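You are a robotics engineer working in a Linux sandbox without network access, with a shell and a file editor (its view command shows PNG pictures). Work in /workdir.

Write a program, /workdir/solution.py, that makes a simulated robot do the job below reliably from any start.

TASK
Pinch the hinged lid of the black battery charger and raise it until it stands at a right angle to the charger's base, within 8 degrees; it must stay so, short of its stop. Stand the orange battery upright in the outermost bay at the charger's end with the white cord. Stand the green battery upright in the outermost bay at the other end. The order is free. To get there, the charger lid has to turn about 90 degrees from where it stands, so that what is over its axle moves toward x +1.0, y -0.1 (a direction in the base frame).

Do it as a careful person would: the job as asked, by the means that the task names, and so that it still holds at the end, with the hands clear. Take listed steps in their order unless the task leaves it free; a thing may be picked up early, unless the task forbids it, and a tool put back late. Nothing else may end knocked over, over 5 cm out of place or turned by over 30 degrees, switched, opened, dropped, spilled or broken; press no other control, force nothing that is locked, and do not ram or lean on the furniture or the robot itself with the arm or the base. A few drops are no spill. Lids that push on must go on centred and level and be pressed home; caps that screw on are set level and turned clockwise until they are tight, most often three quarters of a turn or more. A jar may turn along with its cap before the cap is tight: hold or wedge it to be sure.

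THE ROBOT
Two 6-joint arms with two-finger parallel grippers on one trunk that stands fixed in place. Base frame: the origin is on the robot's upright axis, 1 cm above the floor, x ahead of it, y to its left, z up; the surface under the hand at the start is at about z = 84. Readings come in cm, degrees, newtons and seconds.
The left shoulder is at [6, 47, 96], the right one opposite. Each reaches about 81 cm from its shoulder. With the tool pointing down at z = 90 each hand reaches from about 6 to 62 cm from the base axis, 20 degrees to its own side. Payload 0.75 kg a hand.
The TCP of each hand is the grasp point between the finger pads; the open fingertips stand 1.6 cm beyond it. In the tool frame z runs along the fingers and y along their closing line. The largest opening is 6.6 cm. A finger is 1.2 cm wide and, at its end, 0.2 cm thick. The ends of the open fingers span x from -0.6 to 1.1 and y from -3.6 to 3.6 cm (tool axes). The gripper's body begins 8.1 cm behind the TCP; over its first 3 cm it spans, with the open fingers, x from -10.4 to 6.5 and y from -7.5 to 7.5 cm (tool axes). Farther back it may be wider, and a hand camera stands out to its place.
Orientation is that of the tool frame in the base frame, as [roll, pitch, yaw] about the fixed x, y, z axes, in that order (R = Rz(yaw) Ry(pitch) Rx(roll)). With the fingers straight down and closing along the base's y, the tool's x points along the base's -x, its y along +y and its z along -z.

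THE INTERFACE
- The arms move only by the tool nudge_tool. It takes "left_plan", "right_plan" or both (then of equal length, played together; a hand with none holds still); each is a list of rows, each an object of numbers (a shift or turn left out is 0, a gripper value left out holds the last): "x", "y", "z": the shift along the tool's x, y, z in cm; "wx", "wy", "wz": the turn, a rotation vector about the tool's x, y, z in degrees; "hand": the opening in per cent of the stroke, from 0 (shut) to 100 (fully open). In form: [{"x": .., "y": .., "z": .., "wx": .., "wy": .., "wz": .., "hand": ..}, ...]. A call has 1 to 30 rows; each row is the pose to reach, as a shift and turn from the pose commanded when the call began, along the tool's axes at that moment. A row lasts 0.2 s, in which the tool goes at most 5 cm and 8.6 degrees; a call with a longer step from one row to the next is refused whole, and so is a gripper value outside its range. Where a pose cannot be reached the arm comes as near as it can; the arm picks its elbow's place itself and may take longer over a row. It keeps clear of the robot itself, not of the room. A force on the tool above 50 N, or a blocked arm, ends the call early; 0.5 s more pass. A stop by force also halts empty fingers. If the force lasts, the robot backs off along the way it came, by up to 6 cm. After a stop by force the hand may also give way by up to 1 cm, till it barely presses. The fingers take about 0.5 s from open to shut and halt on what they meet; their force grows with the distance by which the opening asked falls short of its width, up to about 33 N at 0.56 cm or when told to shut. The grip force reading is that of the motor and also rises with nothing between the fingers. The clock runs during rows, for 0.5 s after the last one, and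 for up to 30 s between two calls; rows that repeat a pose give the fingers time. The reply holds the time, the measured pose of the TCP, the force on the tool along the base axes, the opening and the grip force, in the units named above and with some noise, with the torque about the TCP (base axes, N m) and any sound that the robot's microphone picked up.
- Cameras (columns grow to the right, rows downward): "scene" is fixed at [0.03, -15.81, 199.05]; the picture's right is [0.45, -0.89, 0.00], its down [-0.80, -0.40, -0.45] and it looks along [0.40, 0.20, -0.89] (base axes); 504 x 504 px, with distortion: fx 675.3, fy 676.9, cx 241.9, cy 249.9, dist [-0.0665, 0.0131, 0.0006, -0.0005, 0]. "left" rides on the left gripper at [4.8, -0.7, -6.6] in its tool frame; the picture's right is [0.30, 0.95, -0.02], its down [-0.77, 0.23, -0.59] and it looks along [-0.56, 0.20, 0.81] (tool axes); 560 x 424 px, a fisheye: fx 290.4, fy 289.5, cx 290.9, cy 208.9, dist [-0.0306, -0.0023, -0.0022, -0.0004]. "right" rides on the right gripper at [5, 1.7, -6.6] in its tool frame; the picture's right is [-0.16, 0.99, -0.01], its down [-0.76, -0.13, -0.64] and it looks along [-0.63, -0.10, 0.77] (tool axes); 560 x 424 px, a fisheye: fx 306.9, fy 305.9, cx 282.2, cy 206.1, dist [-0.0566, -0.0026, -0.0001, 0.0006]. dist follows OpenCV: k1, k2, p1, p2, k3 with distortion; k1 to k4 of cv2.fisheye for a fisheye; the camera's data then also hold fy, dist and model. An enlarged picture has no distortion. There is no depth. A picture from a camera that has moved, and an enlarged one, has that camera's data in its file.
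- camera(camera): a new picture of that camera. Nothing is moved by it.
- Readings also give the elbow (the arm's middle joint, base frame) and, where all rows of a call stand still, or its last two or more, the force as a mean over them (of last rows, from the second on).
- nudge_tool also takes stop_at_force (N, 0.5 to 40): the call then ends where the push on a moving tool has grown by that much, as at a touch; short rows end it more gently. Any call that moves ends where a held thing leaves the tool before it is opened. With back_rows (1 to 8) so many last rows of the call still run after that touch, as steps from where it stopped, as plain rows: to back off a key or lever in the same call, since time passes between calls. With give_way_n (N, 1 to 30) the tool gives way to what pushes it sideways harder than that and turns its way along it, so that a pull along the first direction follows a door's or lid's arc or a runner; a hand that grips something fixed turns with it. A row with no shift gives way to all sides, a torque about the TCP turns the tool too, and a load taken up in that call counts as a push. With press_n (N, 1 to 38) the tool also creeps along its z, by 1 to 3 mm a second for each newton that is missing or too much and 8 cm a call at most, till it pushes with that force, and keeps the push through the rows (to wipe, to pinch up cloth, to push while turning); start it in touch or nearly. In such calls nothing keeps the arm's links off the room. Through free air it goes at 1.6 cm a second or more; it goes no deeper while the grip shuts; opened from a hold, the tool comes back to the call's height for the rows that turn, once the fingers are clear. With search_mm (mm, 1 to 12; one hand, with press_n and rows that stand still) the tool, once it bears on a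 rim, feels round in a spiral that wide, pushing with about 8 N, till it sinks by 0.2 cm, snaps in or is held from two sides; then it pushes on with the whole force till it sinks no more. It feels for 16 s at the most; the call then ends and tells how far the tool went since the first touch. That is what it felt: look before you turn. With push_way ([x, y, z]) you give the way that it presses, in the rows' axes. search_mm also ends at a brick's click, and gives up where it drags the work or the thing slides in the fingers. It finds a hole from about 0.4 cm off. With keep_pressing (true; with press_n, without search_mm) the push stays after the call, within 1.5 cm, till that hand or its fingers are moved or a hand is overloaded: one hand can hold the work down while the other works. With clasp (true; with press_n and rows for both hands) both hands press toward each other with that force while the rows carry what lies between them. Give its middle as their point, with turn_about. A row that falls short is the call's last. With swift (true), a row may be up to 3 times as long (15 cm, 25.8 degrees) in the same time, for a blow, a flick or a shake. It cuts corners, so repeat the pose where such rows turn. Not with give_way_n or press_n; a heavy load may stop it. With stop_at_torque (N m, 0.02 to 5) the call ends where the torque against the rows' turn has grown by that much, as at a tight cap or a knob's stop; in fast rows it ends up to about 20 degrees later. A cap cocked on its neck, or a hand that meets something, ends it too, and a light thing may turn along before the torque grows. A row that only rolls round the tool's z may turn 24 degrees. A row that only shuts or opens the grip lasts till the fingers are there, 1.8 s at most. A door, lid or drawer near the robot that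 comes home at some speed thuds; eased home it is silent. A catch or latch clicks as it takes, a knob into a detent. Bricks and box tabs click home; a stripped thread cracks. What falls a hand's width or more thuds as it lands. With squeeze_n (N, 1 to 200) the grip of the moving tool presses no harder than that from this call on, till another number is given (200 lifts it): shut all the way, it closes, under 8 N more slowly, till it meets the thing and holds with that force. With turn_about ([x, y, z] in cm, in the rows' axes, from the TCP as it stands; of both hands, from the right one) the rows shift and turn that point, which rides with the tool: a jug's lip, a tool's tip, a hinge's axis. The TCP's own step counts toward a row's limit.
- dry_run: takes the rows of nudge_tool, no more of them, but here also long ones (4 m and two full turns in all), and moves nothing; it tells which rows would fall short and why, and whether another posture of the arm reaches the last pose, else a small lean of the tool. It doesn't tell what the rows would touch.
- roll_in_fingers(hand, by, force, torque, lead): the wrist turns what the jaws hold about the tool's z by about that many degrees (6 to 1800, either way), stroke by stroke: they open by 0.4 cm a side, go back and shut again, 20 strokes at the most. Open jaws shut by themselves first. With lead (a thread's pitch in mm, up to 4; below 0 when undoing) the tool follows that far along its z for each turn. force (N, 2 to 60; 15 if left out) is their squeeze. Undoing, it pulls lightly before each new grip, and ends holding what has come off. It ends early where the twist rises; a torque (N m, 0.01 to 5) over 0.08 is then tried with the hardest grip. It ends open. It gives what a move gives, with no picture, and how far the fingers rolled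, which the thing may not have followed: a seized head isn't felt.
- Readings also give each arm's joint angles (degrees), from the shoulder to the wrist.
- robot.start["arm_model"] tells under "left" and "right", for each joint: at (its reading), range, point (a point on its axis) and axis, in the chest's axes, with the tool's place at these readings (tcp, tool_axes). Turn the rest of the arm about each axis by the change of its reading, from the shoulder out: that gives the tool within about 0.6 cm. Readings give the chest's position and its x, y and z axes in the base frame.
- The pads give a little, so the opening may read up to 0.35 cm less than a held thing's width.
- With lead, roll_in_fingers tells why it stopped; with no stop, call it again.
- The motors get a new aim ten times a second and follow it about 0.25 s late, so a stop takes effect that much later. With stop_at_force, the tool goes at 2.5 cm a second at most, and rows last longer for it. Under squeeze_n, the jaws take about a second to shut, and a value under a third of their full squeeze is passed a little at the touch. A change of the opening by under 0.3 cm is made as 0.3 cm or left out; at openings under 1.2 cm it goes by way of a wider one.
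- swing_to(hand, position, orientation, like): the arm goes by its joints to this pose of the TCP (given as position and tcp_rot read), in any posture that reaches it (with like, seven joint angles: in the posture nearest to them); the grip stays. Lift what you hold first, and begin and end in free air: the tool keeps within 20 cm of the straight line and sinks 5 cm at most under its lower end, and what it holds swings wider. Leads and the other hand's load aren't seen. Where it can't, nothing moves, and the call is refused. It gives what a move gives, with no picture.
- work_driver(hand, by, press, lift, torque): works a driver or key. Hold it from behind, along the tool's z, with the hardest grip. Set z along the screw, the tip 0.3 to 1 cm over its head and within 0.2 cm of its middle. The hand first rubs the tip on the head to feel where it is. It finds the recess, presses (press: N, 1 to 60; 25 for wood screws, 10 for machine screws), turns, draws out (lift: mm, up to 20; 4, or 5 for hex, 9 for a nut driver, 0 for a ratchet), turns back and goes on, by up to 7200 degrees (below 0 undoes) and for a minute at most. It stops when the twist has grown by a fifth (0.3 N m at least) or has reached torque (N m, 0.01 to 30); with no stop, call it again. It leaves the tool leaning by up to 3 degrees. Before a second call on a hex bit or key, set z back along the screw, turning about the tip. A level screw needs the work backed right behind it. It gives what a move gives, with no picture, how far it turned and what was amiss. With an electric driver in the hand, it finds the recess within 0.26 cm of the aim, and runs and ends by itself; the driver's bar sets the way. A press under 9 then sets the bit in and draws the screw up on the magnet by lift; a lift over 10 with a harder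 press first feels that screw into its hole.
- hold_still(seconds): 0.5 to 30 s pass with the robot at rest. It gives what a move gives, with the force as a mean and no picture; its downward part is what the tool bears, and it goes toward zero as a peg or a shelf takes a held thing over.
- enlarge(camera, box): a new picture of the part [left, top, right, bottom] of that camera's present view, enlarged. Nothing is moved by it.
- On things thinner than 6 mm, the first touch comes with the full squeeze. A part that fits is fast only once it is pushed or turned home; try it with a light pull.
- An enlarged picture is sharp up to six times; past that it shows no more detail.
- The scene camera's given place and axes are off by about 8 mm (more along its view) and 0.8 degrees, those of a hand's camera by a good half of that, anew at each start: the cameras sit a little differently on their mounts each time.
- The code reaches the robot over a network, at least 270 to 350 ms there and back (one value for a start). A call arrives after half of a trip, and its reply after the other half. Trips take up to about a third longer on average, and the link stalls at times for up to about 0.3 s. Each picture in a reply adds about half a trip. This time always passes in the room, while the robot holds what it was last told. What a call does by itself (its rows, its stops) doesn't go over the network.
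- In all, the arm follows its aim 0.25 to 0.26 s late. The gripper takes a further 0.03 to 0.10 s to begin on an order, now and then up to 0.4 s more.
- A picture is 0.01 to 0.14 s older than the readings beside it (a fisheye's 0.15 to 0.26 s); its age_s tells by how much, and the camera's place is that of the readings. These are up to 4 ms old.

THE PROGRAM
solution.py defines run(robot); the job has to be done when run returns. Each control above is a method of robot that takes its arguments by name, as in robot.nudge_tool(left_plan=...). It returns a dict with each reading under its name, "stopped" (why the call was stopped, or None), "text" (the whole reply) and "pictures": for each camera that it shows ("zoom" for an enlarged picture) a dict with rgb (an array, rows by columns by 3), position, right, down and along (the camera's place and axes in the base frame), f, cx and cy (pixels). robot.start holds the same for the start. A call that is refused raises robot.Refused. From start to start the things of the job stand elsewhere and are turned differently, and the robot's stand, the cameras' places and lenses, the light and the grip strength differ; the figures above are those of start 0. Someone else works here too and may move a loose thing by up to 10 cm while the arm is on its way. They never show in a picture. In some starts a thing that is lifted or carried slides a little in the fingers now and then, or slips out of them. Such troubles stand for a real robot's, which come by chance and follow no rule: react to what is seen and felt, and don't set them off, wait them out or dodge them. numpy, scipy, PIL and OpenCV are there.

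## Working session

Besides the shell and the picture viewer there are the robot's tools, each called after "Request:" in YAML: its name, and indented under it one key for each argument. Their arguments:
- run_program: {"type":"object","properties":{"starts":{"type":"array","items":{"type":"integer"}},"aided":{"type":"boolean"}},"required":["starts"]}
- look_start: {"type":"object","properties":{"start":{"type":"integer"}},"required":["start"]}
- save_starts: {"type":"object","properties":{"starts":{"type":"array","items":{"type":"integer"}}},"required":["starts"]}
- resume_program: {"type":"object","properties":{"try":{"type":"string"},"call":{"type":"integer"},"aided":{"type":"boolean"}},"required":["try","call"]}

Start 0 reads:
t: 0.0
left_position: [26.69, 11.4, 112.24]
left_tcp_rot: [179.5, -0.4, -180.0]
left_wrist_force: [-1.2, 0.9, -1.5]
left_ft_torque: [-0.01, 0.01, -0.04]
left_finger_gap: 6.61
left_gripper_force: 0.1
left_joint angles: [59.8, 13.1, 0.0, 60.8, 0.1, 106.8, 59.7]
left_elbow: [12.31, 36.11, 123.9]
right_position: [26.66, -11.48, 112.11]
right_tcp_rot: [-179.3, -0.5, 180.0]
right_wrist_force: [0.3, -0.3, 0.0]
right_ft_torque: [-0.03, -0.01, 0.03]
right_finger_gap: 6.61
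right_gripper_force: 0.0
right_joint angles: [59.7, 13.0, 0.0, 61.2, 0.2, 106.7, 59.8]
right_elbow: [12.29, -36.19, 123.9]
chest position: [-0.0, -0.02, 96.0]
chest axes: [[1.0, 0.0, 0.0], [0.0, 1.0, 0.0], [0.0, 0.0, 1.0]]
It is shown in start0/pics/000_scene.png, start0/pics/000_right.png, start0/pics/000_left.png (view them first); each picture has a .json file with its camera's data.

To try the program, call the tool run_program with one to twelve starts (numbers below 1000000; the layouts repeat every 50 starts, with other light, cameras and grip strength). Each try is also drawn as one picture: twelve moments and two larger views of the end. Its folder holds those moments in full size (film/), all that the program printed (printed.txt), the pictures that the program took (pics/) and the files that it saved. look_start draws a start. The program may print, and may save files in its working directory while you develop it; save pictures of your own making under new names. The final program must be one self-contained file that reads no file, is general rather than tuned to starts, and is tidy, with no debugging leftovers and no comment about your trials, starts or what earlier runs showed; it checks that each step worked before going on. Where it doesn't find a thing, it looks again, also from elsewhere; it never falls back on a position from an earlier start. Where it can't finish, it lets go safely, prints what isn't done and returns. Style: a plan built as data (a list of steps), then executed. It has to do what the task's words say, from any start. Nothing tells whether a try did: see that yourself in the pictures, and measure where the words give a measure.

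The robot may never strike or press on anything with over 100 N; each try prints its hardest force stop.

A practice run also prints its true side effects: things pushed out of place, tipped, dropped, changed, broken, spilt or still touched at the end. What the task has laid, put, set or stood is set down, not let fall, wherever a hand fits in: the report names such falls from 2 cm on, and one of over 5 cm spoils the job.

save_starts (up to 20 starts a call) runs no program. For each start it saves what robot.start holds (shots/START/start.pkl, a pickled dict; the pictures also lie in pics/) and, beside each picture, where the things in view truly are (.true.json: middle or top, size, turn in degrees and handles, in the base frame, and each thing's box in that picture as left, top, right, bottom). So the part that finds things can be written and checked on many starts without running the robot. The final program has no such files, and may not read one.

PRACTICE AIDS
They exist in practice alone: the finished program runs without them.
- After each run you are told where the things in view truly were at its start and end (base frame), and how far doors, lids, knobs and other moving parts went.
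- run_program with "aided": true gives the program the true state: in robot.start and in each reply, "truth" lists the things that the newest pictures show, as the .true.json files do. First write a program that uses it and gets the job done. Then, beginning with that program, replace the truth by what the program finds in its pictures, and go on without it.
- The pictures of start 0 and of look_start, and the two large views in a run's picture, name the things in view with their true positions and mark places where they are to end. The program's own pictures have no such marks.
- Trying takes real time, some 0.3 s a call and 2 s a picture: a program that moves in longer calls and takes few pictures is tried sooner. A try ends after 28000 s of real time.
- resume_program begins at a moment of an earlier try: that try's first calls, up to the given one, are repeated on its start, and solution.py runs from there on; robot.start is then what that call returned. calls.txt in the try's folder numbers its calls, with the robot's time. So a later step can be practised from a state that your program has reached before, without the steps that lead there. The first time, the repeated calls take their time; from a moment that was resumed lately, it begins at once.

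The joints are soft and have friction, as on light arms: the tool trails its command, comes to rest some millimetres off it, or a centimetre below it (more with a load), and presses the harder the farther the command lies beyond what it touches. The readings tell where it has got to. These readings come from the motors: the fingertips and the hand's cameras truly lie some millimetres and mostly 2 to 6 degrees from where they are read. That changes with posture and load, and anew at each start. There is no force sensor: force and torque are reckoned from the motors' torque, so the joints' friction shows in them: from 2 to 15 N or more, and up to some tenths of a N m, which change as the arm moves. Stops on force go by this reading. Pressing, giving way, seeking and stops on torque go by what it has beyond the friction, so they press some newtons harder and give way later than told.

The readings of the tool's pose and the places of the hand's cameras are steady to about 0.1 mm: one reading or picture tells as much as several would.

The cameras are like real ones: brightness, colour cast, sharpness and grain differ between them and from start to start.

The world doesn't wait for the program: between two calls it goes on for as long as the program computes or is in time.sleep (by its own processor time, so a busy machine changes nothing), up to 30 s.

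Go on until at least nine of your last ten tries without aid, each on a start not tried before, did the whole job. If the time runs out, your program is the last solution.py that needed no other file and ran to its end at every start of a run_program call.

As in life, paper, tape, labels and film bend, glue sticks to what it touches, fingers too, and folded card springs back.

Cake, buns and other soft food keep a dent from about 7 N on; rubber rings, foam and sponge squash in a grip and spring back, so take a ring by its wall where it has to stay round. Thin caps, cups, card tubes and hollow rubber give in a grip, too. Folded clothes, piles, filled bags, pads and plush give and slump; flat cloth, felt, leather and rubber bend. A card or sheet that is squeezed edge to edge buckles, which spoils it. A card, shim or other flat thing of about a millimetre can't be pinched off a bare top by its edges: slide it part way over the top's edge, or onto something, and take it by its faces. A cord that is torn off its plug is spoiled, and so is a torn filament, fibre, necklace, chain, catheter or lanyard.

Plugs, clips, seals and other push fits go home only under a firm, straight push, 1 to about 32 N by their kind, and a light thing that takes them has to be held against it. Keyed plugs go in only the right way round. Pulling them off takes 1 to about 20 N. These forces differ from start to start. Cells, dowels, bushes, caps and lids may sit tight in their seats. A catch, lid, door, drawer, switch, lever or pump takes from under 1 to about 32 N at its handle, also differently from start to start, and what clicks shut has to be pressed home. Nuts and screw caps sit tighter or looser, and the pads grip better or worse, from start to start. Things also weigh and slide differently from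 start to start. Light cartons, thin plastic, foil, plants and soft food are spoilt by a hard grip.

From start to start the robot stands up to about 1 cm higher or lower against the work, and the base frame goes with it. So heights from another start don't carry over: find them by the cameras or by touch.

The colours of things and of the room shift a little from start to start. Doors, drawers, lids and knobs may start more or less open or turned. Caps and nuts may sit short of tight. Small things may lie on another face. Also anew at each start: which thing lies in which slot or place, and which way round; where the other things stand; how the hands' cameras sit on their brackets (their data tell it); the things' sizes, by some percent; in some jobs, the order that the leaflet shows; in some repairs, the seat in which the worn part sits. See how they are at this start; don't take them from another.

```bash
cd /workdir && ls -laR . | head -50 && cat start0/pics/*.json && nproc && free -g && python3 -c "import cv2, scipy, numpy; print(cv2.__version__, scipy.__version__, numpy.__version__)"; pip list 2>/dev/null
```

```text
.:
total 16
drwxr-xr-x  4 agent agent 4096 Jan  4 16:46 .
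drwxr-xr-x 22 root  root  4096 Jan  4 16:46 ..
drwxr-xr-x  2 agent agent 4096 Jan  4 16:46 pics
drwxr-xr-x  3 agent agent 4096 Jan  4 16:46 start0

./pics:
total 8
drwxr-xr-x 2 agent agent 4096 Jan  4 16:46 .
drwxr-xr-x 4 agent agent 4096 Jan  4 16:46 ..

./start0:
total 12
drwxr-xr-x 3 agent agent 4096 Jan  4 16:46 .
drwxr-xr-x 4 agent agent 4096 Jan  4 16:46 ..
drwxr-xr-x 2 agent agent 4096 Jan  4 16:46 pics

./start0/pics:
total 1092
drwxr-xr-x 2 agent agent   4096 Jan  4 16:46 .
drwxr-xr-x 3 agent agent   4096 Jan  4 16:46 ..
-rw-r--r-- 1 agent agent    274 Jan  1  1970 000_left.json
-rw-r--r-- 1 agent agent 370914 Jan  1  1970 000_left.png
-rw-r--r-- 1 agent agent    274 Jan  1  1970 000_right.json
-rw-r--r-- 1 agent agent 337913 Jan  1  1970 000_right.png
-rw-r--r-- 1 agent agent    273 Jan  1  1970 000_scene.json
-rw-r--r-- 1 agent agent 381756 Jan  1  1970 000_scene.png
{"position": [21.96, 10.7, 118.86], "right": [-0.3005, 0.9532, 0.0336], "down": [0.7774, 0.2243, 0.5877], "along": [0.5526, 0.2027, -0.8084], "f": 290.4, "cx": 290.9, "cy": 208.9, "fy": 289.5, "dist": [-0.0306, -0.0023, -0.0022, -0.0004], "model": "fisheye", "age_s": 0.225}{"position": [21.72, -9.75, 118.78], "right": [0.1583, 0.9873, -0.0071], "down": [0.7631, -0.1178, 0.6355], "along": [0.6267, -0.106, -0.772], "f": 306.9, "cx": 282.2, "cy": 206.1, "fy": 305.9, "dist": [-0.0566, -0.0026, -0.0001, 0.0006], "model": "fisheye", "age_s": 0.235}{"position": [0.03, -15.81, 199.05], "right": [0.4521, -0.892, 0.0], "down": [-0.7951, -0.403, -0.4532], "along": [0.4043, 0.2049, -0.8914], "f": 675.3, "cx": 241.9, "cy": 249.9, "fy": 676.9, "dist": [-0.0665, 0.0131, 0.0006, -0.0005, 0], "model": "radial", "age_s": 0.072}2
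               total        used        free      shared  buff/cache   available
Mem:               3           0           3           0           0           3
Swap:              0           0           0
4.12.0 1.16.1 2.3.5
```

View /workdir/start0/pics/000_scene.png

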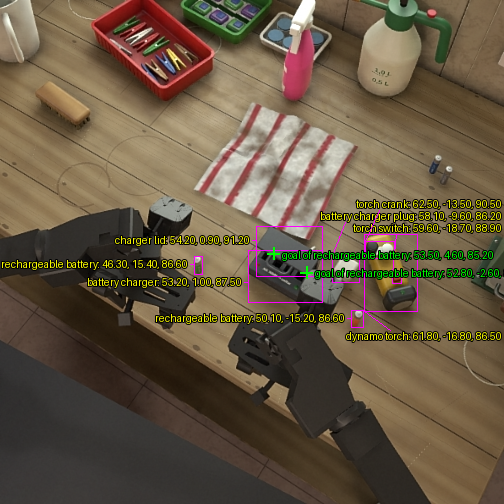

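View /workdir/start0/pics/000_right.png

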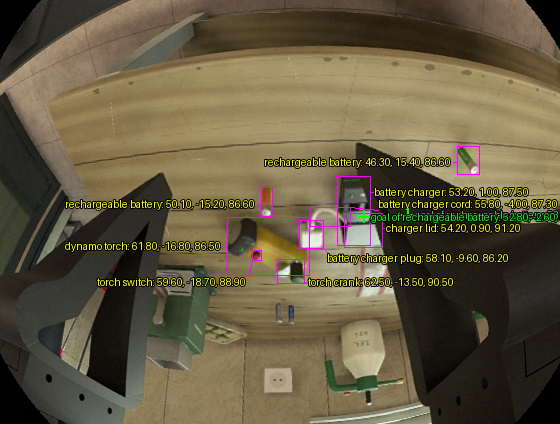

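View /workdir/start0/pics/000_left.png

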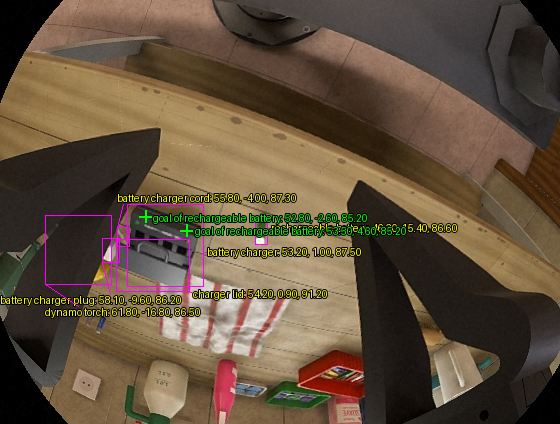

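Request:
save_starts:
  starts: [0,1,2,3,4,5,6,7,8,9,10,11,12,13,14,15,16,17,18,19]

```text
shots/0: start.pkl, pics/000_scene.true.json, pics/000_right.true.json, pics/000_left.true.json
shots/1: start.pkl, pics/000_scene.true.json, pics/000_right.true.json, pics/000_left.true.json
shots/2: start.pkl, pics/000_scene.true.json, pics/000_right.true.json, pics/000_left.true.json
shots/3: start.pkl, pics/000_scene.true.json, pics/000_right.true.json, pics/000_left.true.json
shots/4: start.pkl, pics/000_scene.true.json, pics/000_right.true.json, pics/000_left.true.json
shots/5: start.pkl, pics/000_scene.true.json, pics/000_right.true.json, pics/000_left.true.json
shots/6: start.pkl, pics/000_scene.true.json, pics/000_right.true.json, pics/000_left.true.json
shots/7: start.pkl, pics/000_scene.true.json, pics/000_right.true.json, pics/000_left.true.json
shots/8: start.pkl, pics/000_scene.true.json, pics/000_right.true.json, pics/000_left.true.json
shots/9: start.pkl, pics/000_scene.true.json, pics/000_right.true.json, pics/000_left.true.json
shots/10: start.pkl, pics/000_scene.true.json, pics/000_right.true.json, pics/000_left.true.json
shots/11: start.pkl, pics/000_scene.true.json, pics/000_right.true.json, pics/000_left.true.json
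shots/12: start.pkl, pics/000_scene.true.json, pics/000_right.true.json, pics/000_left.true.json
shots/13: start.pkl, pics/000_scene.true.json, pics/000_right.true.json, pics/000_left.true.json
shots/14: start.pkl, pics/000_scene.true.json, pics/000_right.true.json, pics/000_left.true.json
shots/15: start.pkl, pics/000_scene.true.json, pics/000_right.true.json, pics/000_left.true.json
shots/16: start.pkl, pics/000_scene.true.json, pics/000_right.true.json, pics/000_left.true.json
shots/17: start.pkl, pics/000_scene.true.json, pics/000_right.true.json, pics/000_left.true.json
shots/18: start.pkl, pics/000_scene.true.json, pics/000_right.true.json, pics/000_left.true.json
shots/19: start.pkl, pics/000_scene.true.json, pics/000_right.true.json, pics/000_left.true.json
```

```bash
cd /workdir && ls shots/0 shots/0/pics; cat shots/0/pics/000_scene.true.json; echo; cat shots/1/pics/000_scene.true.json; python3 -c "
import pickle
d=pickle.load(open('shots/0/start.pkl','rb'))
for k,v in d.items():
    if k=='pictures':
        for c,p in v.items():
            print(c,{a:(b if a!='rgb' else b.shape) for a,b in p.items()})
    else: print(k,v)
"
```

```text
shots/0:
pics
start.pkl

shots/0/pics:
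000_left.json
000_left.png
000_left.true.json
000_right.json
000_right.png
000_right.true.json
000_scene.json
000_scene.png
000_scene.true.json
{"time_s": 0.0, "things": [{"name": "charger lid", "centre": [54.2, 0.9, 91.2], "handles": [[49.8, 1.3, 91.2]], "moves": "turns", "axis": [0.1, 1.0, 0.0], "pivot": [56.9, 0.6, 91.2], "now": -0.0, "shut_open": [0.0, 100.0], "box": [256, 226, 322, 276]}, {"name": "rechargeable battery", "centre": [46.3, 15.4, 86.6], "size": [1.4, 1.4, 5.0], "yaw": -33.0, "tilt": 0, "foot_top_z": [84.0, 89.1], "box": [194, 256, 202, 274]}, {"name": "first charger bay", "top": [53.5, 4.6, 85.2], "size": [1.6, 1.6], "yaw": -96.0}, {"name": "rechargeable battery", "centre": [50.1, -15.2, 86.6], "size": [1.4, 1.4, 5.0], "yaw": -171.0, "tilt": 0, "foot_top_z": [84.0, 89.1], "box": [351, 310, 363, 327]}, {"name": "fourth charger bay", "top": [52.8, -2.6, 85.2], "size": [1.6, 1.6], "yaw": -96.0}, {"name": "battery charger cord", "centre": [55.8, -4.0, 87.3], "corners": [[59.4, -2.6, 86.3], [57.0, 0.6, 85.2], [52.0, -6.7, 87.6], [55.0, -9.2, 87.2]], "top_z": 89.7}, {"name": "battery charger", "centre": [53.2, 1.0, 87.5], "size": [11.0, 7.5, 6.8], "yaw": -96.0, "tilt": 0, "foot_top_z": [84.0, 90.9], "box": [248, 250, 322, 302]}, {"name": "battery charger plug", "centre": [58.1, -9.6, 86.2], "size": [3.6, 4.0, 4.3], "yaw": -96.0, "tilt": 2, "foot_top_z": [84.0, 88.4], "box": [332, 255, 359, 282]}, {"name": "torch switch", "centre": [59.6, -18.7, 88.9], "handles": [[59.6, -18.7, 89.0]], "moves": "slides", "axis": [-0.75, -0.66, 0.0], "now": 0.0, "shut_open": [0.0, 0.8], "box": [392, 274, 401, 283]}, {"name": "torch crank", "centre": [62.5, -13.5, 90.5], "handles": [[61.5, -12.4, 91.6]], "moves": "turns", "axis": [0.0, 0.0, -1.0], "pivot": [63.8, -15.0, 88.2],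 "now": 0.0, "shut_open": [0.0, 360.0], "box": [365, 241, 394, 258]}, {"name": "dynamo torch", "centre": [61.8, -16.8, 86.5], "size": [14.5, 5.6, 5.0], "yaw": -139.0, "tilt": 0, "foot_top_z": [84.0, 89.0], "box": [364, 234, 417, 311]}]}
{"time_s": 0.0, "things": [{"name": "charger lid", "centre": [48.1, 4.4, 92.0], "handles": [[43.8, 4.1, 92.0]], "moves": "turns", "axis": [-0.07, 1.0, 0.0], "pivot": [50.9, 4.6, 92.0], "now": -0.0, "shut_open": [0.0, 100.0], "box": [314, 273, 378, 362]}, {"name": "rechargeable battery", "centre": [35.3, 15.2, 87.3], "size": [1.4, 1.4, 5.0], "yaw": 2.0, "tilt": 0, "foot_top_z": [84.8, 89.9], "box": [274, 214, 286, 232]}, {"name": "first charger bay", "top": [46.9, 7.9, 86.0], "size": [1.6, 1.6], "yaw": -86.0}, {"name": "rechargeable battery", "centre": [42.0, -14.4, 87.3], "size": [1.4, 1.4, 5.0], "yaw": 69.0, "tilt": 0, "foot_top_z": [84.8, 89.9], "box": [257, 434, 268, 446]}, {"name": "fourth charger bay", "top": [47.4, 0.7, 86.0], "size": [1.6, 1.6], "yaw": -86.0}, {"name": "battery charger", "centre": [47.2, 4.3, 88.2], "size": [11.0, 7.5, 6.8], "yaw": -86.0, "tilt": 0, "foot_top_z": [84.8, 91.7], "box": [303, 275, 360, 364]}, {"name": "battery charger cord", "centre": [50.6, -0.1, 88.1], "corners": [[53.9, 1.9, 87.1], [51.0, 4.6, 86.0], [47.3, -3.4, 88.4], [50.7, -5.5, 88.0]], "top_z": 90.5, "box": [322, 341, 382, 395]}, {"name": "battery charger plug", "centre": [53.7, -5.3, 87.0], "size": [3.6, 4.0, 4.3], "yaw": -86.0, "tilt": 2, "foot_top_z": [84.7, 89.2], "box": [340, 385, 382, 417]}, {"name": "torch switch", "centre": [62.9, -7.7, 89.6], "handles": [[62.9, -7.7, 89.8]], "moves": "slides", "axis": [-0.7, -0.71, 0.0], "now": 0.0, "shut_open": [0.0, 0.8], "box": [424, 434, 437, 447]}, {"name": "linen napkin", "centre": [66.2, 18.7,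 84.9], "corners": [[80.8, 8.3, 84.9], [76.6, 33.1, 84.9], [51.6, 29.3, 84.9], [55.7, 4.0, 84.9]], "top_z": 86.3, "own_corners": [[51.6, 29.3, 84.9], [55.7, 4.0, 84.9], [80.8, 8.3, 84.9], [76.6, 33.1, 84.9]], "lies_open": 0.98, "box": [393, 175, 507, 354]}, {"name": "torch crank", "centre": [65.4, -2.3, 91.3], "handles": [[64.3, -1.2, 92.4]], "moves": "turns", "axis": [0.0, 0.0, -1.0], "pivot": [66.8, -3.7, 89.0], "now": 0.0, "shut_open": [0.0, 360.0], "box": [446, 386, 478, 429]}, {"name": "dynamo torch", "centre": [64.9, -5.7, 87.3], "size": [14.5, 5.6, 5.0], "yaw": -135.0, "tilt": 0, "foot_top_z": [84.8, 89.8], "box": [387, 390, 496, 473]}]}stopped None
text t: 0.0
left_position: [26.69, 11.4, 112.24]
left_tcp_rot: [179.5, -0.4, -180.0]
left_wrist_force: [-1.2, 0.9, -1.5]
left_ft_torque: [-0.01, 0.01, -0.04]
left_finger_gap: 6.61
left_gripper_force: 0.1
left_joint angles: [59.8, 13.1, 0.0, 60.8, 0.1, 106.8, 59.7]
left_elbow: [12.31, 36.11, 123.9]
right_position: [26.66, -11.48, 112.11]
right_tcp_rot: [-179.3, -0.5, 180.0]
right_wrist_force: [0.3, -0.3, 0.0]
right_ft_torque: [-0.03, -0.01, 0.03]
right_finger_gap: 6.61
right_gripper_force: 0.0
right_joint angles: [59.7, 13.0, 0.0, 61.2, 0.2, 106.7, 59.8]
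right_elbow: [12.29, -36.19, 123.9]
chest position: [-0.0, -0.02, 96.0]
chest axes: [[1.0, 0.0, 0.0], [0.0, 1.0, 0.0], [0.0, 0.0, 1.0]]
t 0.0
left_position [26.69, 11.4, 112.24]
left_tcp_rot [179.5, -0.4, -180.0]
left_wrist_force [-1.2, 0.9, -1.5]
left_ft_torque [-0.01, 0.01, -0.04]
left_finger_gap 6.61
left_gripper_force 0.1
left_joint angles [59.8, 13.1, 0.0, 60.8, 0.1, 106.8, 59.7]
left_elbow [12.31, 36.11, 123.9]
right_position [26.66, -11.48, 112.11]
right_tcp_rot [-179.3, -0.5, 180.0]
right_wrist_force [0.3, -0.3, 0.0]
right_ft_torque [-0.03, -0.01, 0.03]
right_finger_gap 6.61
right_gripper_force 0.0
right_joint angles [59.7, 13.0, 0.0, 61.2, 0.2, 106.7, 59.8]
right_elbow [12.29, -36.19, 123.9]
chest position [-0.0, -0.02, 96.0]
chest axes [[1.0, 0.0, 0.0], [0.0, 1.0, 0.0], [0.0, 0.0, 1.0]]
scene {'position': array([ 3.0000e-02, -1.5810e+01,  1.9905e+02]), 'right': array([ 0.4521, -0.892 ,  0.    ]), 'down': array([-0.7951, -0.403 , -0.4532]), 'along': array([ 0.4043,  0.2049, -0.8914]), 'f': 675.3, 'cx': 241.9, 'cy': 249.9, 'fy': 676.9, 'dist': array([-0.0665,  0.0131,  0.0006, -0.0005,  0.    ]), 'model': 'radial', 'age_s': 0.072, 'rgb': (504, 504, 3)}
right {'position': array([ 21.72,  -9.75, 118.78]), 'right': array([ 0.1583,  0.9873, -0.0071]), 'down': array([ 0.7631, -0.1178,  0.6355]), 'along': array([ 0.6267, -0.106 , -0.772 ]), 'f': 306.9, 'cx': 282.2, 'cy': 206.1, 'fy': 305.9, 'dist': array([-0.0566, -0.0026, -0.0001,  0.0006]), 'model': 'fisheye', 'age_s': 0.235, 'rgb': (424, 560, 3)}
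left {'position': array([ 21.96,  10.7 , 118.86]), 'right': array([-0.3005,  0.9532,  0.0336]), 'down': array([0.7774, 0.2243, 0.5877]), 'along': array([ 0.5526,  0.2027, -0.8084]), 'f': 290.4, 'cx': 290.9, 'cy': 208.9, 'fy': 289.5, 'dist': array([-0.0306, -0.0023, -0.0022, -0.0004]), 'model': 'fisheye', 'age_s': 0.225, 'rgb': (424, 560, 3)}
arm_model {'left': {'at': [59.77, 13.08, 0.0, 60.79, 0.11, 106.81, 59.75], 'range': [[-175.0, 175.0], [-104.0, 70.0], [0.0, 0.0], [2.0, 178.0], [-175.0, 175.0], [-105.0, 126.0], [-175.0, 175.0]], 'point': [[6.0, 47.0, -4.81], [6.0, 47.0, 0.0], [6.0, 47.0, 0.0], [12.34, 36.12, 27.88], [22.01, 19.52, 33.43], [26.84, 11.22, 36.21], [26.77, 11.32, 25.74]], 'axis': [[0.0, 0.0, -1.0], [0.864, 0.5034, 0.0], [0.0, 0.0, 0.0], [0.864, 0.5034, 0.0], [-0.4836, 0.83, -0.2779], [0.8643, 0.503, -0.0018], [0.0075, -0.0093, 0.9999]], 'slides': [False, False, False, False, False, False, False], 'tcp': [26.7, 11.41, 16.24], 'tool_axes': [[-1.0, 0.0002, 0.0067], [0.0002, 1.0, 0.0093], [-0.0067, 0.0093, -0.9999]]}, 'right': {'at': [59.75, 12.98, 0.0, 61.17, 0.16, 106.72, 59.76], 'range': [[-175.0, 175.0], [-104.0, 70.0], [0.0, 0.0], [2.0, 178.0], [-175.0, 175.0], [-105.0, 126.0], [-175.0, 175.0]], 'point': [[6.0, -47.0, -4.8], [6.0, -47.0, 0.0], [6.0, -47.0, 0.0], [12.32, -36.17, 27.9], [22.01, -19.55, 33.36], [26.86, -11.24, 36.1], [26.75, -11.36, 25.62]], 'axis': [[0.0, 0.0, 1.0], [-0.8638, 0.5038, 0.0], [0.0, 0.0, 0.0], [-0.8638, 0.5038, 0.0], [0.4846, 0.8309, 0.2733], [-0.8642, 0.5031, 0.0027], [-0.0099, -0.0117, -0.9999]], 'slides': [False, False, False, False, False, False, False], 'tcp': [26.67, -11.47, 16.12], 'tool_axes': [[-1.0, 0.0002, 0.0091], [0.0001, 0.9999, -0.0117], [-0.0091, -0.0117, -0.9999]]}}
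```

Request:
save_starts:
  starts: [20,21,22,23,24,25,26,27,28,29,30,31,32,33,34,35,36,37,38,39]

```text
shots/20: start.pkl, pics/000_scene.true.json, pics/000_right.true.json, pics/000_left.true.json
shots/21: start.pkl, pics/000_scene.true.json, pics/000_right.true.json, pics/000_left.true.json
shots/22: start.pkl, pics/000_scene.true.json, pics/000_right.true.json, pics/000_left.true.json
shots/23: start.pkl, pics/000_scene.true.json, pics/000_right.true.json, pics/000_left.true.json
shots/24: start.pkl, pics/000_scene.true.json, pics/000_right.true.json, pics/000_left.true.json
shots/25: start.pkl, pics/000_scene.true.json, pics/000_right.true.json, pics/000_left.true.json
shots/26: start.pkl, pics/000_scene.true.json, pics/000_right.true.json, pics/000_left.true.json
shots/27: start.pkl, pics/000_scene.true.json, pics/000_right.true.json, pics/000_left.true.json
shots/28: start.pkl, pics/000_scene.true.json, pics/000_right.true.json, pics/000_left.true.json
shots/29: start.pkl, pics/000_scene.true.json, pics/000_right.true.json, pics/000_left.true.json
shots/30: start.pkl, pics/000_scene.true.json, pics/000_right.true.json, pics/000_left.true.json
shots/31: start.pkl, pics/000_scene.true.json, pics/000_right.true.json, pics/000_left.true.json
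shots/32: start.pkl, pics/000_scene.true.json, pics/000_right.true.json, pics/000_left.true.json
shots/33: start.pkl, pics/000_scene.true.json, pics/000_right.true.json, pics/000_left.true.json
shots/34: start.pkl, pics/000_scene.true.json, pics/000_right.true.json, pics/000_left.true.json
shots/35: start.pkl, pics/000_scene.true.json, pics/000_right.true.json, pics/000_left.true.json
shots/36: start.pkl, pics/000_scene.true.json, pics/000_right.true.json, pics/000_left.true.json
shots/37: start.pkl, pics/000_scene.true.json, pics/000_right.true.json, pics/000_left.true.json
shots/38: start.pkl, pics/000_scene.true.json, pics/000_right.true.json, pics/000_left.true.json
shots/39: start.pkl, pics/000_scene.true.json, pics/000_right.true.json, pics/000_left.true.json
```

```bash
cd /workdir && cat > summ.py <<'E'
import json,pickle,numpy as np,glob
for s in range(40):
    th={}
    bats=[]
    for c in ['scene','left','right']:
        for t in json.load(open(f'shots/{s}/pics/000_{c}.true.json'))['things']:
            if t['name']=='rechargeable battery':
                if t['centre'] not in [b['centre'] for b in bats]: bats.append(t)
            else: th[t['name']]=t
    d=pickle.load(open(f'shots/{s}/start.pkl','rb'))
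    ch=th.get('battery charger',{})
    print(s,'ch',ch.get('centre'),ch.get('size'),ch.get('yaw'),ch.get('foot_top_z'),'lid',th['charger lid']['now'],th['charger lid']['pivot'],'plug',th.get('battery charger plug',{}).get('centre'),'b',[(b['centre'],b['size'][::2],b['tilt']) for b in bats],'cam',d['pictures']['scene']['position'].round(0),d['pictures']['scene']['f'])
    if s<40: print('     ',[k for k in th if 'charger' not in k and 'torch' not in k], th.get('dynamo torch',{}).get('centre'))
E
python3 summ.py
```

```text
0 ch [53.2, 1.0, 87.5] [11.0, 7.5, 6.8] -96.0 [84.0, 90.9] lid -0.0 [56.9, 0.6, 91.2] plug [58.1, -9.6, 86.2] b [([46.3, 15.4, 86.6], [1.4, 5.0], 0), ([50.1, -15.2, 86.6], [1.4, 5.0], 0)] cam [  0. -16. 199.] 675.3
      [] [61.8, -16.8, 86.5]
1 ch [47.2, 4.3, 88.2] [11.0, 7.5, 6.8] -86.0 [84.8, 91.7] lid -0.0 [50.9, 4.6, 92.0] plug [53.7, -5.3, 87.0] b [([35.3, 15.2, 87.3], [1.4, 5.0], 0), ([42.0, -14.4, 87.3], [1.4, 5.0], 0)] cam [ 38. -11. 173.] 619.7
      ['linen napkin'] [64.9, -5.7, 87.3]
2 ch [48.2, 3.7, 87.9] [11.0, 7.5, 6.8] -92.0 [84.4, 91.3] lid -0.0 [51.9, 3.6, 91.6] plug [53.8, -6.4, 86.6] b [([34.5, 19.5, 87.0], [1.4, 5.0], 0), ([35.7, -11.9, 87.0], [1.4, 5.0], 0)] cam [ 34.  30. 170.] 537.2
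      [] [64.2, -12.8, 86.9]
3 ch [43.0, 7.9, 87.8] [11.0, 7.5, 6.8] -88.0 [84.4, 91.3] lid -0.0 [46.7, 8.0, 91.6] plug [49.1, -2.0, 86.6] b [([27.9, 27.8, 86.9], [1.4, 5.0], 0), ([31.0, 6.3, 86.9], [1.4, 5.0], 0)] cam [ 11.   8. 173.] 668.6
      ['linen napkin', 'soap flaker crank'] [62.1, -8.2, 86.9]
4 ch [45.1, 2.4, 87.5] [11.0, 7.5, 6.8] -88.0 [84.1, 90.9] lid -0.0 [48.9, 2.5, 91.3] plug [51.4, -7.4, 86.2] b [([32.8, 21.2, 86.6], [1.4, 5.0], 0), ([29.3, -14.8, 86.6], [1.4, 5.0], 0)] cam [ 38.  12. 175.] 668.6
      [] [62.0, -8.4, 86.6]
5 ch [49.1, 1.4, 89.0] [11.0, 7.5, 6.8] -96.0 [85.6, 92.4] lid -0.0 [52.9, 1.0, 92.8] plug [53.9, -9.2, 87.7] b [([49.9, 17.5, 88.1], [1.4, 5.0], 0), ([29.3, -7.2, 88.1], [1.4, 5.0], 0)] cam [ 39. -18. 169.] 648.9
      [] [65.3, -10.0, 88.1]
6 ch [44.1, 0.9, 88.2] [11.0, 7.5, 6.8] -89.0 [84.8, 91.6] lid -0.0 [47.9, 1.0, 92.0] plug [50.2, -9.0, 86.9] b [([40.9, 26.5, 87.3], [1.4, 5.0], 0), ([32.1, -12.6, 87.3], [1.4, 5.0], 0)] cam [ 31.  -1. 174.] 639.2
      ['soap flaker crank'] [60.8, -9.2, 87.3]
7 ch [45.6, 7.6, 89.0] [11.0, 7.5, 6.8] -88.0 [85.6, 92.4] lid -0.0 [49.4, 7.8, 92.8] plug [51.9, -2.2, 87.7] b [([29.7, 12.2, 88.1], [1.4, 5.0], 0), ([32.0, -4.1, 88.1], [1.4, 5.0], 0)] cam [ -1.   4. 170.] 594.1
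      ['linen napkin', 'soap flaker crank'] [65.2, -6.5, 88.1]
8 ch [46.7, 2.0, 88.0] [11.0, 7.5, 6.8] -95.0 [84.6, 91.5] lid -0.0 [50.5, 1.7, 91.8] plug [50.3, -8.3, 86.6] b [([36.9, 18.6, 87.1], [1.4, 5.0], 0), ([39.7, -19.5, 87.1], [1.4, 5.0], 0)] cam [ 31. -16. 174.] 612.1
      ['soap flaker crank'] [59.3, -15.1, 87.1]
9 ch [46.8, 7.3, 88.5] [11.0, 7.5, 6.8] -96.0 [85.1, 92.0] lid -0.0 [50.6, 6.9, 92.3] plug [51.5, -3.3, 87.3] b [([44.0, 25.0, 87.6], [1.4, 5.0], 0), ([33.8, -8.0, 87.6], [1.4, 5.0], 0)] cam [ 38. -18. 167.] 641.0
      ['soap flaker crank'] [64.5, -6.1, 87.6]
10 ch [46.2, 1.8, 88.8] [11.0, 7.5, 6.8] -94.0 [85.4, 92.2] lid -0.0 [49.9, 1.6, 92.6] plug [49.7, -8.4, 87.5] b [([45.8, 10.1, 87.9], [1.4, 5.0], 0), ([30.7, -20.9, 87.9], [1.4, 5.0], 0)] cam [ 34.   2. 173.] 662.0
      ['soap flaker crank'] [62.0, -10.8, 87.9]
11 ch [46.7, 4.6, 88.8] [11.0, 7.5, 6.8] -96.0 [85.3, 92.2] lid -0.0 [50.4, 4.2, 92.5] plug [51.6, -5.5, 87.5] b [([29.7, 23.4, 87.9], [1.4, 5.0], 0), ([34.6, -11.8, 87.9], [1.4, 5.0], 0)] cam [ 45.  17. 174.] 655.4
      ['soap flaker crank'] [60.2, -13.4, 87.8]
12 ch [44.3, 3.1, 87.7] [11.0, 7.5, 6.8] -91.0 [84.3, 91.1] lid -0.0 [48.1, 3.0, 91.5] plug [50.0, -7.0, 86.4] b [([38.8, 13.6, 86.8], [1.4, 5.0], 0), ([26.5, -14.1, 86.8], [1.4, 5.0], 0)] cam [ 44. -18. 168.] 655.4
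      ['soap flaker crank'] [60.5, -7.5, 86.8]
13 ch [50.1, 3.4, 88.1] [11.0, 7.5, 6.8] -95.0 [84.7, 91.5] lid -0.0 [53.8, 3.1, 91.9] plug [55.0, -7.0, 86.8] b [([40.3, 13.1, 87.2], [1.4, 5.0], 0), ([45.3, -15.5, 87.2], [1.4, 5.0], 0)] cam [ 27.  25. 169.] 668.6
      [] [64.6, -10.2, 87.2]
14 ch [43.7, 4.4, 89.1] [11.0, 7.5, 6.8] -93.0 [85.7, 92.5] lid -0.0 [47.5, 4.2, 92.9] plug [49.1, -5.9, 87.8] b [([41.2, 13.2, 88.2], [1.4, 5.0], 0), ([39.3, -20.2, 88.2], [1.4, 5.0], 0)] cam [ 22.  -6. 173.] 651.0
      [] [60.5, -6.6, 88.2]
15 ch [41.6, 2.3, 89.3] [11.0, 7.5, 6.8] -90.0 [85.8, 92.7] lid -0.0 [45.4, 2.3, 93.0] plug [47.5, -7.7, 88.0] b [([32.3, 26.0, 88.4], [1.4, 5.0], 0), ([34.8, -1.7, 88.4], [1.4, 5.0], 0)] cam [ 40.   7. 174.] 609.4
      ['soap flaker crank'] [58.9, -7.7, 88.3]
16 ch [45.2, 7.5, 89.3] [11.0, 7.5, 6.8] -88.0 [85.9, 92.8] lid -0.0 [49.0, 7.7, 93.1] plug [51.5, -2.3, 88.1] b [([30.4, 12.1, 88.4], [1.4, 5.0], 0), ([36.8, -5.1, 88.4], [1.4, 5.0], 0)] cam [ 37.  17. 174.] 668.6
      ['soap flaker crank'] [58.9, -7.1, 88.4]
17 ch [48.8, -4.2, 87.9] [11.0, 7.5, 6.8] -95.0 [84.5, 91.3] lid -0.0 [52.5, -4.5, 91.7] plug [52.5, -13.9, 86.5] b [([37.0, 14.7, 87.0], [1.4, 5.0], 0), ([41.6, -17.1, 87.0], [1.4, 5.0], 0)] cam [ 24.  42. 202.] 662.0
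      ['soap flaker crank'] [64.4, -17.4, 87.0]
18 ch [45.3, 9.5, 88.6] [11.0, 7.5, 6.8] -86.0 [85.2, 92.0] lid -0.0 [49.1, 9.8, 92.4] plug [51.9, -0.1, 87.3] b [([41.1, 25.0, 87.7], [1.4, 5.0], 0), ([31.1, 4.5, 87.7], [1.4, 5.0], 0)] cam [ 16.   2. 169.] 662.0
      ['soap flaker crank'] [61.7, 0.8, 87.7]
19 ch [45.3, 5.1, 87.8] [11.0, 7.5, 6.8] -95.0 [84.3, 91.2] lid -0.0 [49.1, 4.8, 91.5] plug [50.4, -5.3, 86.5] b [([27.8, 14.4, 86.9], [1.4, 5.0], 0), ([41.9, -9.4, 86.9], [1.4, 5.0], 0)] cam [ 13.  -2. 174.] 688.9
      ['soap flaker crank', 'linen napkin'] [59.3, -15.0, 86.8]
20 ch [45.0, 4.2, 89.2] [11.0, 7.5, 6.8] -93.0 [85.8, 92.6] lid -0.0 [48.7, 4.0, 93.0] plug [45.3, -6.4, 88.0] b [([31.0, 21.0, 88.3], [1.4, 5.0], 0), ([39.4, -16.8, 88.3], [1.4, 5.0], 0)] cam [ 13. -14. 210.] 655.4
      ['linen napkin', 'soap flaker crank'] [62.0, -8.6, 88.3]
21 ch [54.7, -3.2, 89.2] [11.0, 7.5, 6.8] -86.0 [85.8, 92.6] lid -0.0 [58.5, -2.9, 93.0] plug [61.3, -12.8, 87.9] b [([51.7, 15.0, 88.3], [1.4, 5.0], 0), ([46.1, -24.0, 88.3], [1.4, 5.0], 0)] cam [ 32.  21. 171.] 675.3
      [] None
22 ch [45.0, 2.3, 87.9] [11.0, 7.5, 6.8] -95.0 [84.5, 91.3] lid -0.0 [48.7, 2.0, 91.7] plug [51.3, -7.1, 86.6] b [([34.0, 24.4, 87.0], [1.4, 5.0], 0), ([29.8, -7.8, 87.0], [1.4, 5.0], 0)] cam [ 36.  13. 174.] 634.4
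      ['linen napkin', 'soap flaker crank'] [62.8, -16.3, 87.0]
23 ch [50.2, -5.7, 88.6] [11.0, 7.5, 6.8] -96.0 [85.1, 92.0] lid -0.0 [53.9, -6.1, 92.3] plug [54.9, -16.3, 87.3] b [([42.1, 8.9, 87.7], [1.4, 5.0], 0), ([44.1, -17.0, 87.7], [1.4, 5.0], 0)] cam [ 20.  36. 200.] 675.3
      [] None
24 ch [45.7, 5.5, 88.7] [11.0, 7.5, 6.8] -92.0 [85.3, 92.1] lid -0.0 [49.5, 5.4, 92.5] plug [51.2, -4.7, 87.4] b [([45.7, 23.4, 87.8], [1.4, 5.0], 0), ([37.4, -2.6, 87.8], [1.4, 5.0], 0)] cam [ 34.  -2. 173.] 655.4
      ['soap flaker crank', 'linen napkin'] [64.3, -5.1, 87.8]
25 ch [45.1, 0.5, 87.7] [11.0, 7.5, 6.8] -90.0 [84.3, 91.2] lid -0.0 [48.8, 0.5, 91.5] plug [50.9, -9.5, 86.5] b [([36.9, 24.3, 86.8], [1.4, 5.0], 0), ([38.0, -5.6, 86.8], [1.4, 5.0], 0)] cam [ 27.  13. 174.] 568.2
      [] [55.9, -17.4, 86.8]
26 ch [43.1, -1.0, 88.7] [11.0, 7.5, 6.8] -92.0 [85.3, 92.1] lid -0.0 [46.8, -1.1, 92.5] plug [48.6, -11.2, 87.4] b [([36.1, 11.4, 87.8], [1.4, 5.0], 0), ([27.0, -14.2, 87.8], [1.4, 5.0], 0)] cam [ 34. -18. 171.] 668.6
      ['linen napkin', 'soap flaker crank'] [60.3, -11.1, 87.8]
27 ch [49.7, 3.2, 88.6] [11.0, 7.5, 6.8] -84.0 [85.2, 92.0] lid -0.0 [53.4, 3.6, 92.4] plug [56.6, -6.1, 87.3] b [([39.7, 22.7, 87.7], [1.4, 5.0], 0), ([36.2, -17.7, 87.7], [1.4, 5.0], 0)] cam [ 28.  24. 174.] 675.3
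      ['linen napkin'] [62.9, -14.1, 87.7]
28 ch [46.3, 4.5, 88.6] [11.0, 7.5, 6.8] -85.0 [85.1, 92.0] lid -0.0 [50.1, 4.9, 92.3] plug [53.1, -4.9, 87.3] b [([29.5, 20.4, 87.7], [1.4, 5.0], 0), ([29.4, -6.7, 87.7], [1.4, 5.0], 0)] cam [  7.   6. 173.] 580.9
      ['linen napkin'] [64.3, -4.5, 87.6]
29 ch [46.2, 3.5, 87.5] [11.0, 7.5, 6.8] -92.0 [84.0, 90.9] lid -0.0 [49.9, 3.3, 91.2] plug [51.7, -6.8, 86.2] b [([35.9, 8.5, 86.6], [1.4, 5.0], 0), ([26.5, -11.7, 86.6], [1.4, 5.0], 0)] cam [ 15. -11. 170.] 668.6
      ['soap flaker crank'] [61.8, -15.2, 86.5]
30 ch [48.0, 11.4, 89.0] [11.0, 7.5, 6.8] -85.0 [85.6, 92.4] lid -0.0 [51.7, 11.7, 92.8] plug [54.7, 1.9, 87.7] b [([35.4, 30.5, 88.1], [1.4, 5.0], 0), ([34.9, -2.7, 88.1], [1.4, 5.0], 0)] cam [ 27.  14. 175.] 655.4
      ['linen napkin', 'stain spray trigger'] [64.7, 2.7, 88.1]
31 ch [49.8, 5.9, 88.6] [11.0, 7.5, 6.8] -85.0 [85.2, 92.0] lid -0.0 [53.6, 6.3, 92.4] plug [56.6, -3.5, 87.3] b [([38.0, 15.9, 87.7], [1.4, 5.0], 0), ([46.9, -20.3, 87.7], [1.4, 5.0], 0)] cam [ 32.  50. 197.] 655.4
      ['water pitcher', 'scrubbing brush'] [64.6, -9.3, 87.7]
32 ch [47.8, 6.6, 89.1] [11.0, 7.5, 6.8] -93.0 [85.7, 92.5] lid -0.0 [51.5, 6.4, 92.9] plug [53.8, -3.2, 87.8] b [([33.8, 21.7, 88.2], [1.4, 5.0], 0), ([41.2, -18.6, 88.2], [1.4, 5.0], 0)] cam [ 41.  20. 174.] 551.9
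      ['soap flaker crank', 'linen napkin'] [67.2, -9.2, 88.2]
33 ch [48.4, 3.4, 88.4] [11.0, 7.5, 6.8] -97.0 [84.9, 91.8] lid -0.0 [52.2, 3.0, 92.1] plug [53.1, -7.2, 87.1] b [([39.8, 15.7, 87.5], [1.4, 5.0], 0), ([35.1, -0.4, 87.5], [1.4, 5.0], 0)] cam [ 32.   0. 173.] 644.9
      ['soap flaker crank'] [67.3, -9.1, 87.4]
34 ch [48.3, 4.4, 87.6] [11.0, 7.5, 6.8] -91.0 [84.1, 91.0] lid -0.0 [52.1, 4.3, 91.3] plug [54.0, -5.7, 86.3] b [([38.1, 28.9, 86.7], [1.4, 5.0], 0), ([45.8, -5.1, 86.7], [1.4, 5.0], 0)] cam [ 11.  13. 171.] 592.3
      ['linen napkin'] [64.8, -15.2, 86.6]
35 ch [51.7, 2.1, 88.3] [11.0, 7.5, 6.8] -97.0 [84.9, 91.7] lid -0.0 [55.4, 1.7, 92.1] plug [56.4, -8.5, 87.0] b [([38.6, 19.0, 87.4], [1.4, 5.0], 0), ([47.0, -17.9, 87.4], [1.4, 5.0], 0)] cam [ 24.  21. 174.] 580.3
      [] None
36 ch [43.6, 4.6, 88.1] [11.0, 7.5, 6.8] -88.0 [84.7, 91.5] lid -0.0 [47.4, 4.7, 91.9] plug [49.9, -5.2, 86.8] b [([32.3, 21.2, 87.2], [1.4, 5.0], 0), ([35.6, -20.7, 87.2], [1.4, 5.0], 0)] cam [ 10.  -7. 211.] 648.9
      ['linen napkin'] [60.8, -6.6, 87.2]
37 ch [44.6, 5.9, 88.0] [11.0, 7.5, 6.8] -86.0 [84.6, 91.4] lid -0.0 [48.4, 6.1, 91.8] plug [51.1, -3.7, 86.7] b [([38.9, 16.4, 87.1], [1.4, 5.0], 0), ([43.0, -13.3, 87.1], [1.4, 5.0], 0)] cam [ 20.  -4. 171.] 670.9
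      ['linen napkin', 'soap flaker crank'] [64.3, -5.8, 87.1]
38 ch [47.2, 6.8, 88.0] [11.0, 7.5, 6.8] -93.0 [84.6, 91.4] lid -0.0 [51.0, 6.5, 91.8] plug [52.5, -3.6, 86.7] b [([45.8, 15.0, 87.1], [1.4, 5.0], 0), ([44.0, -9.1, 87.1], [1.4, 5.0], 0)] cam [ 21.  11. 171.] 682.1
      ['linen napkin', 'soap flaker crank'] [58.8, -11.9, 87.1]
39 ch [48.5, 2.2, 87.9] [11.0, 7.5, 6.8] -85.0 [84.5, 91.3] lid -0.0 [52.2, 2.6, 91.7] plug [55.9, -6.3, 86.6] b [([39.5, 15.1, 87.0], [1.4, 5.0], 0), ([46.0, -20.8, 87.0], [1.4, 5.0], 0)] cam [ 26. -13. 175.] 641.0
      [] None
```

```bash
cd /workdir && python3 -c "
from PIL import Image
for k in range(2):
    im=Image.new('RGB',(504*4,504*3))
    for i in range(12):
        im.paste(Image.open(f'shots/{k*12+i}/pics/000_scene.png'),((i%4)*504,(i//4)*504))
    im.save(f'pics/m{k}.png')
"
```

```text
(no output)
```

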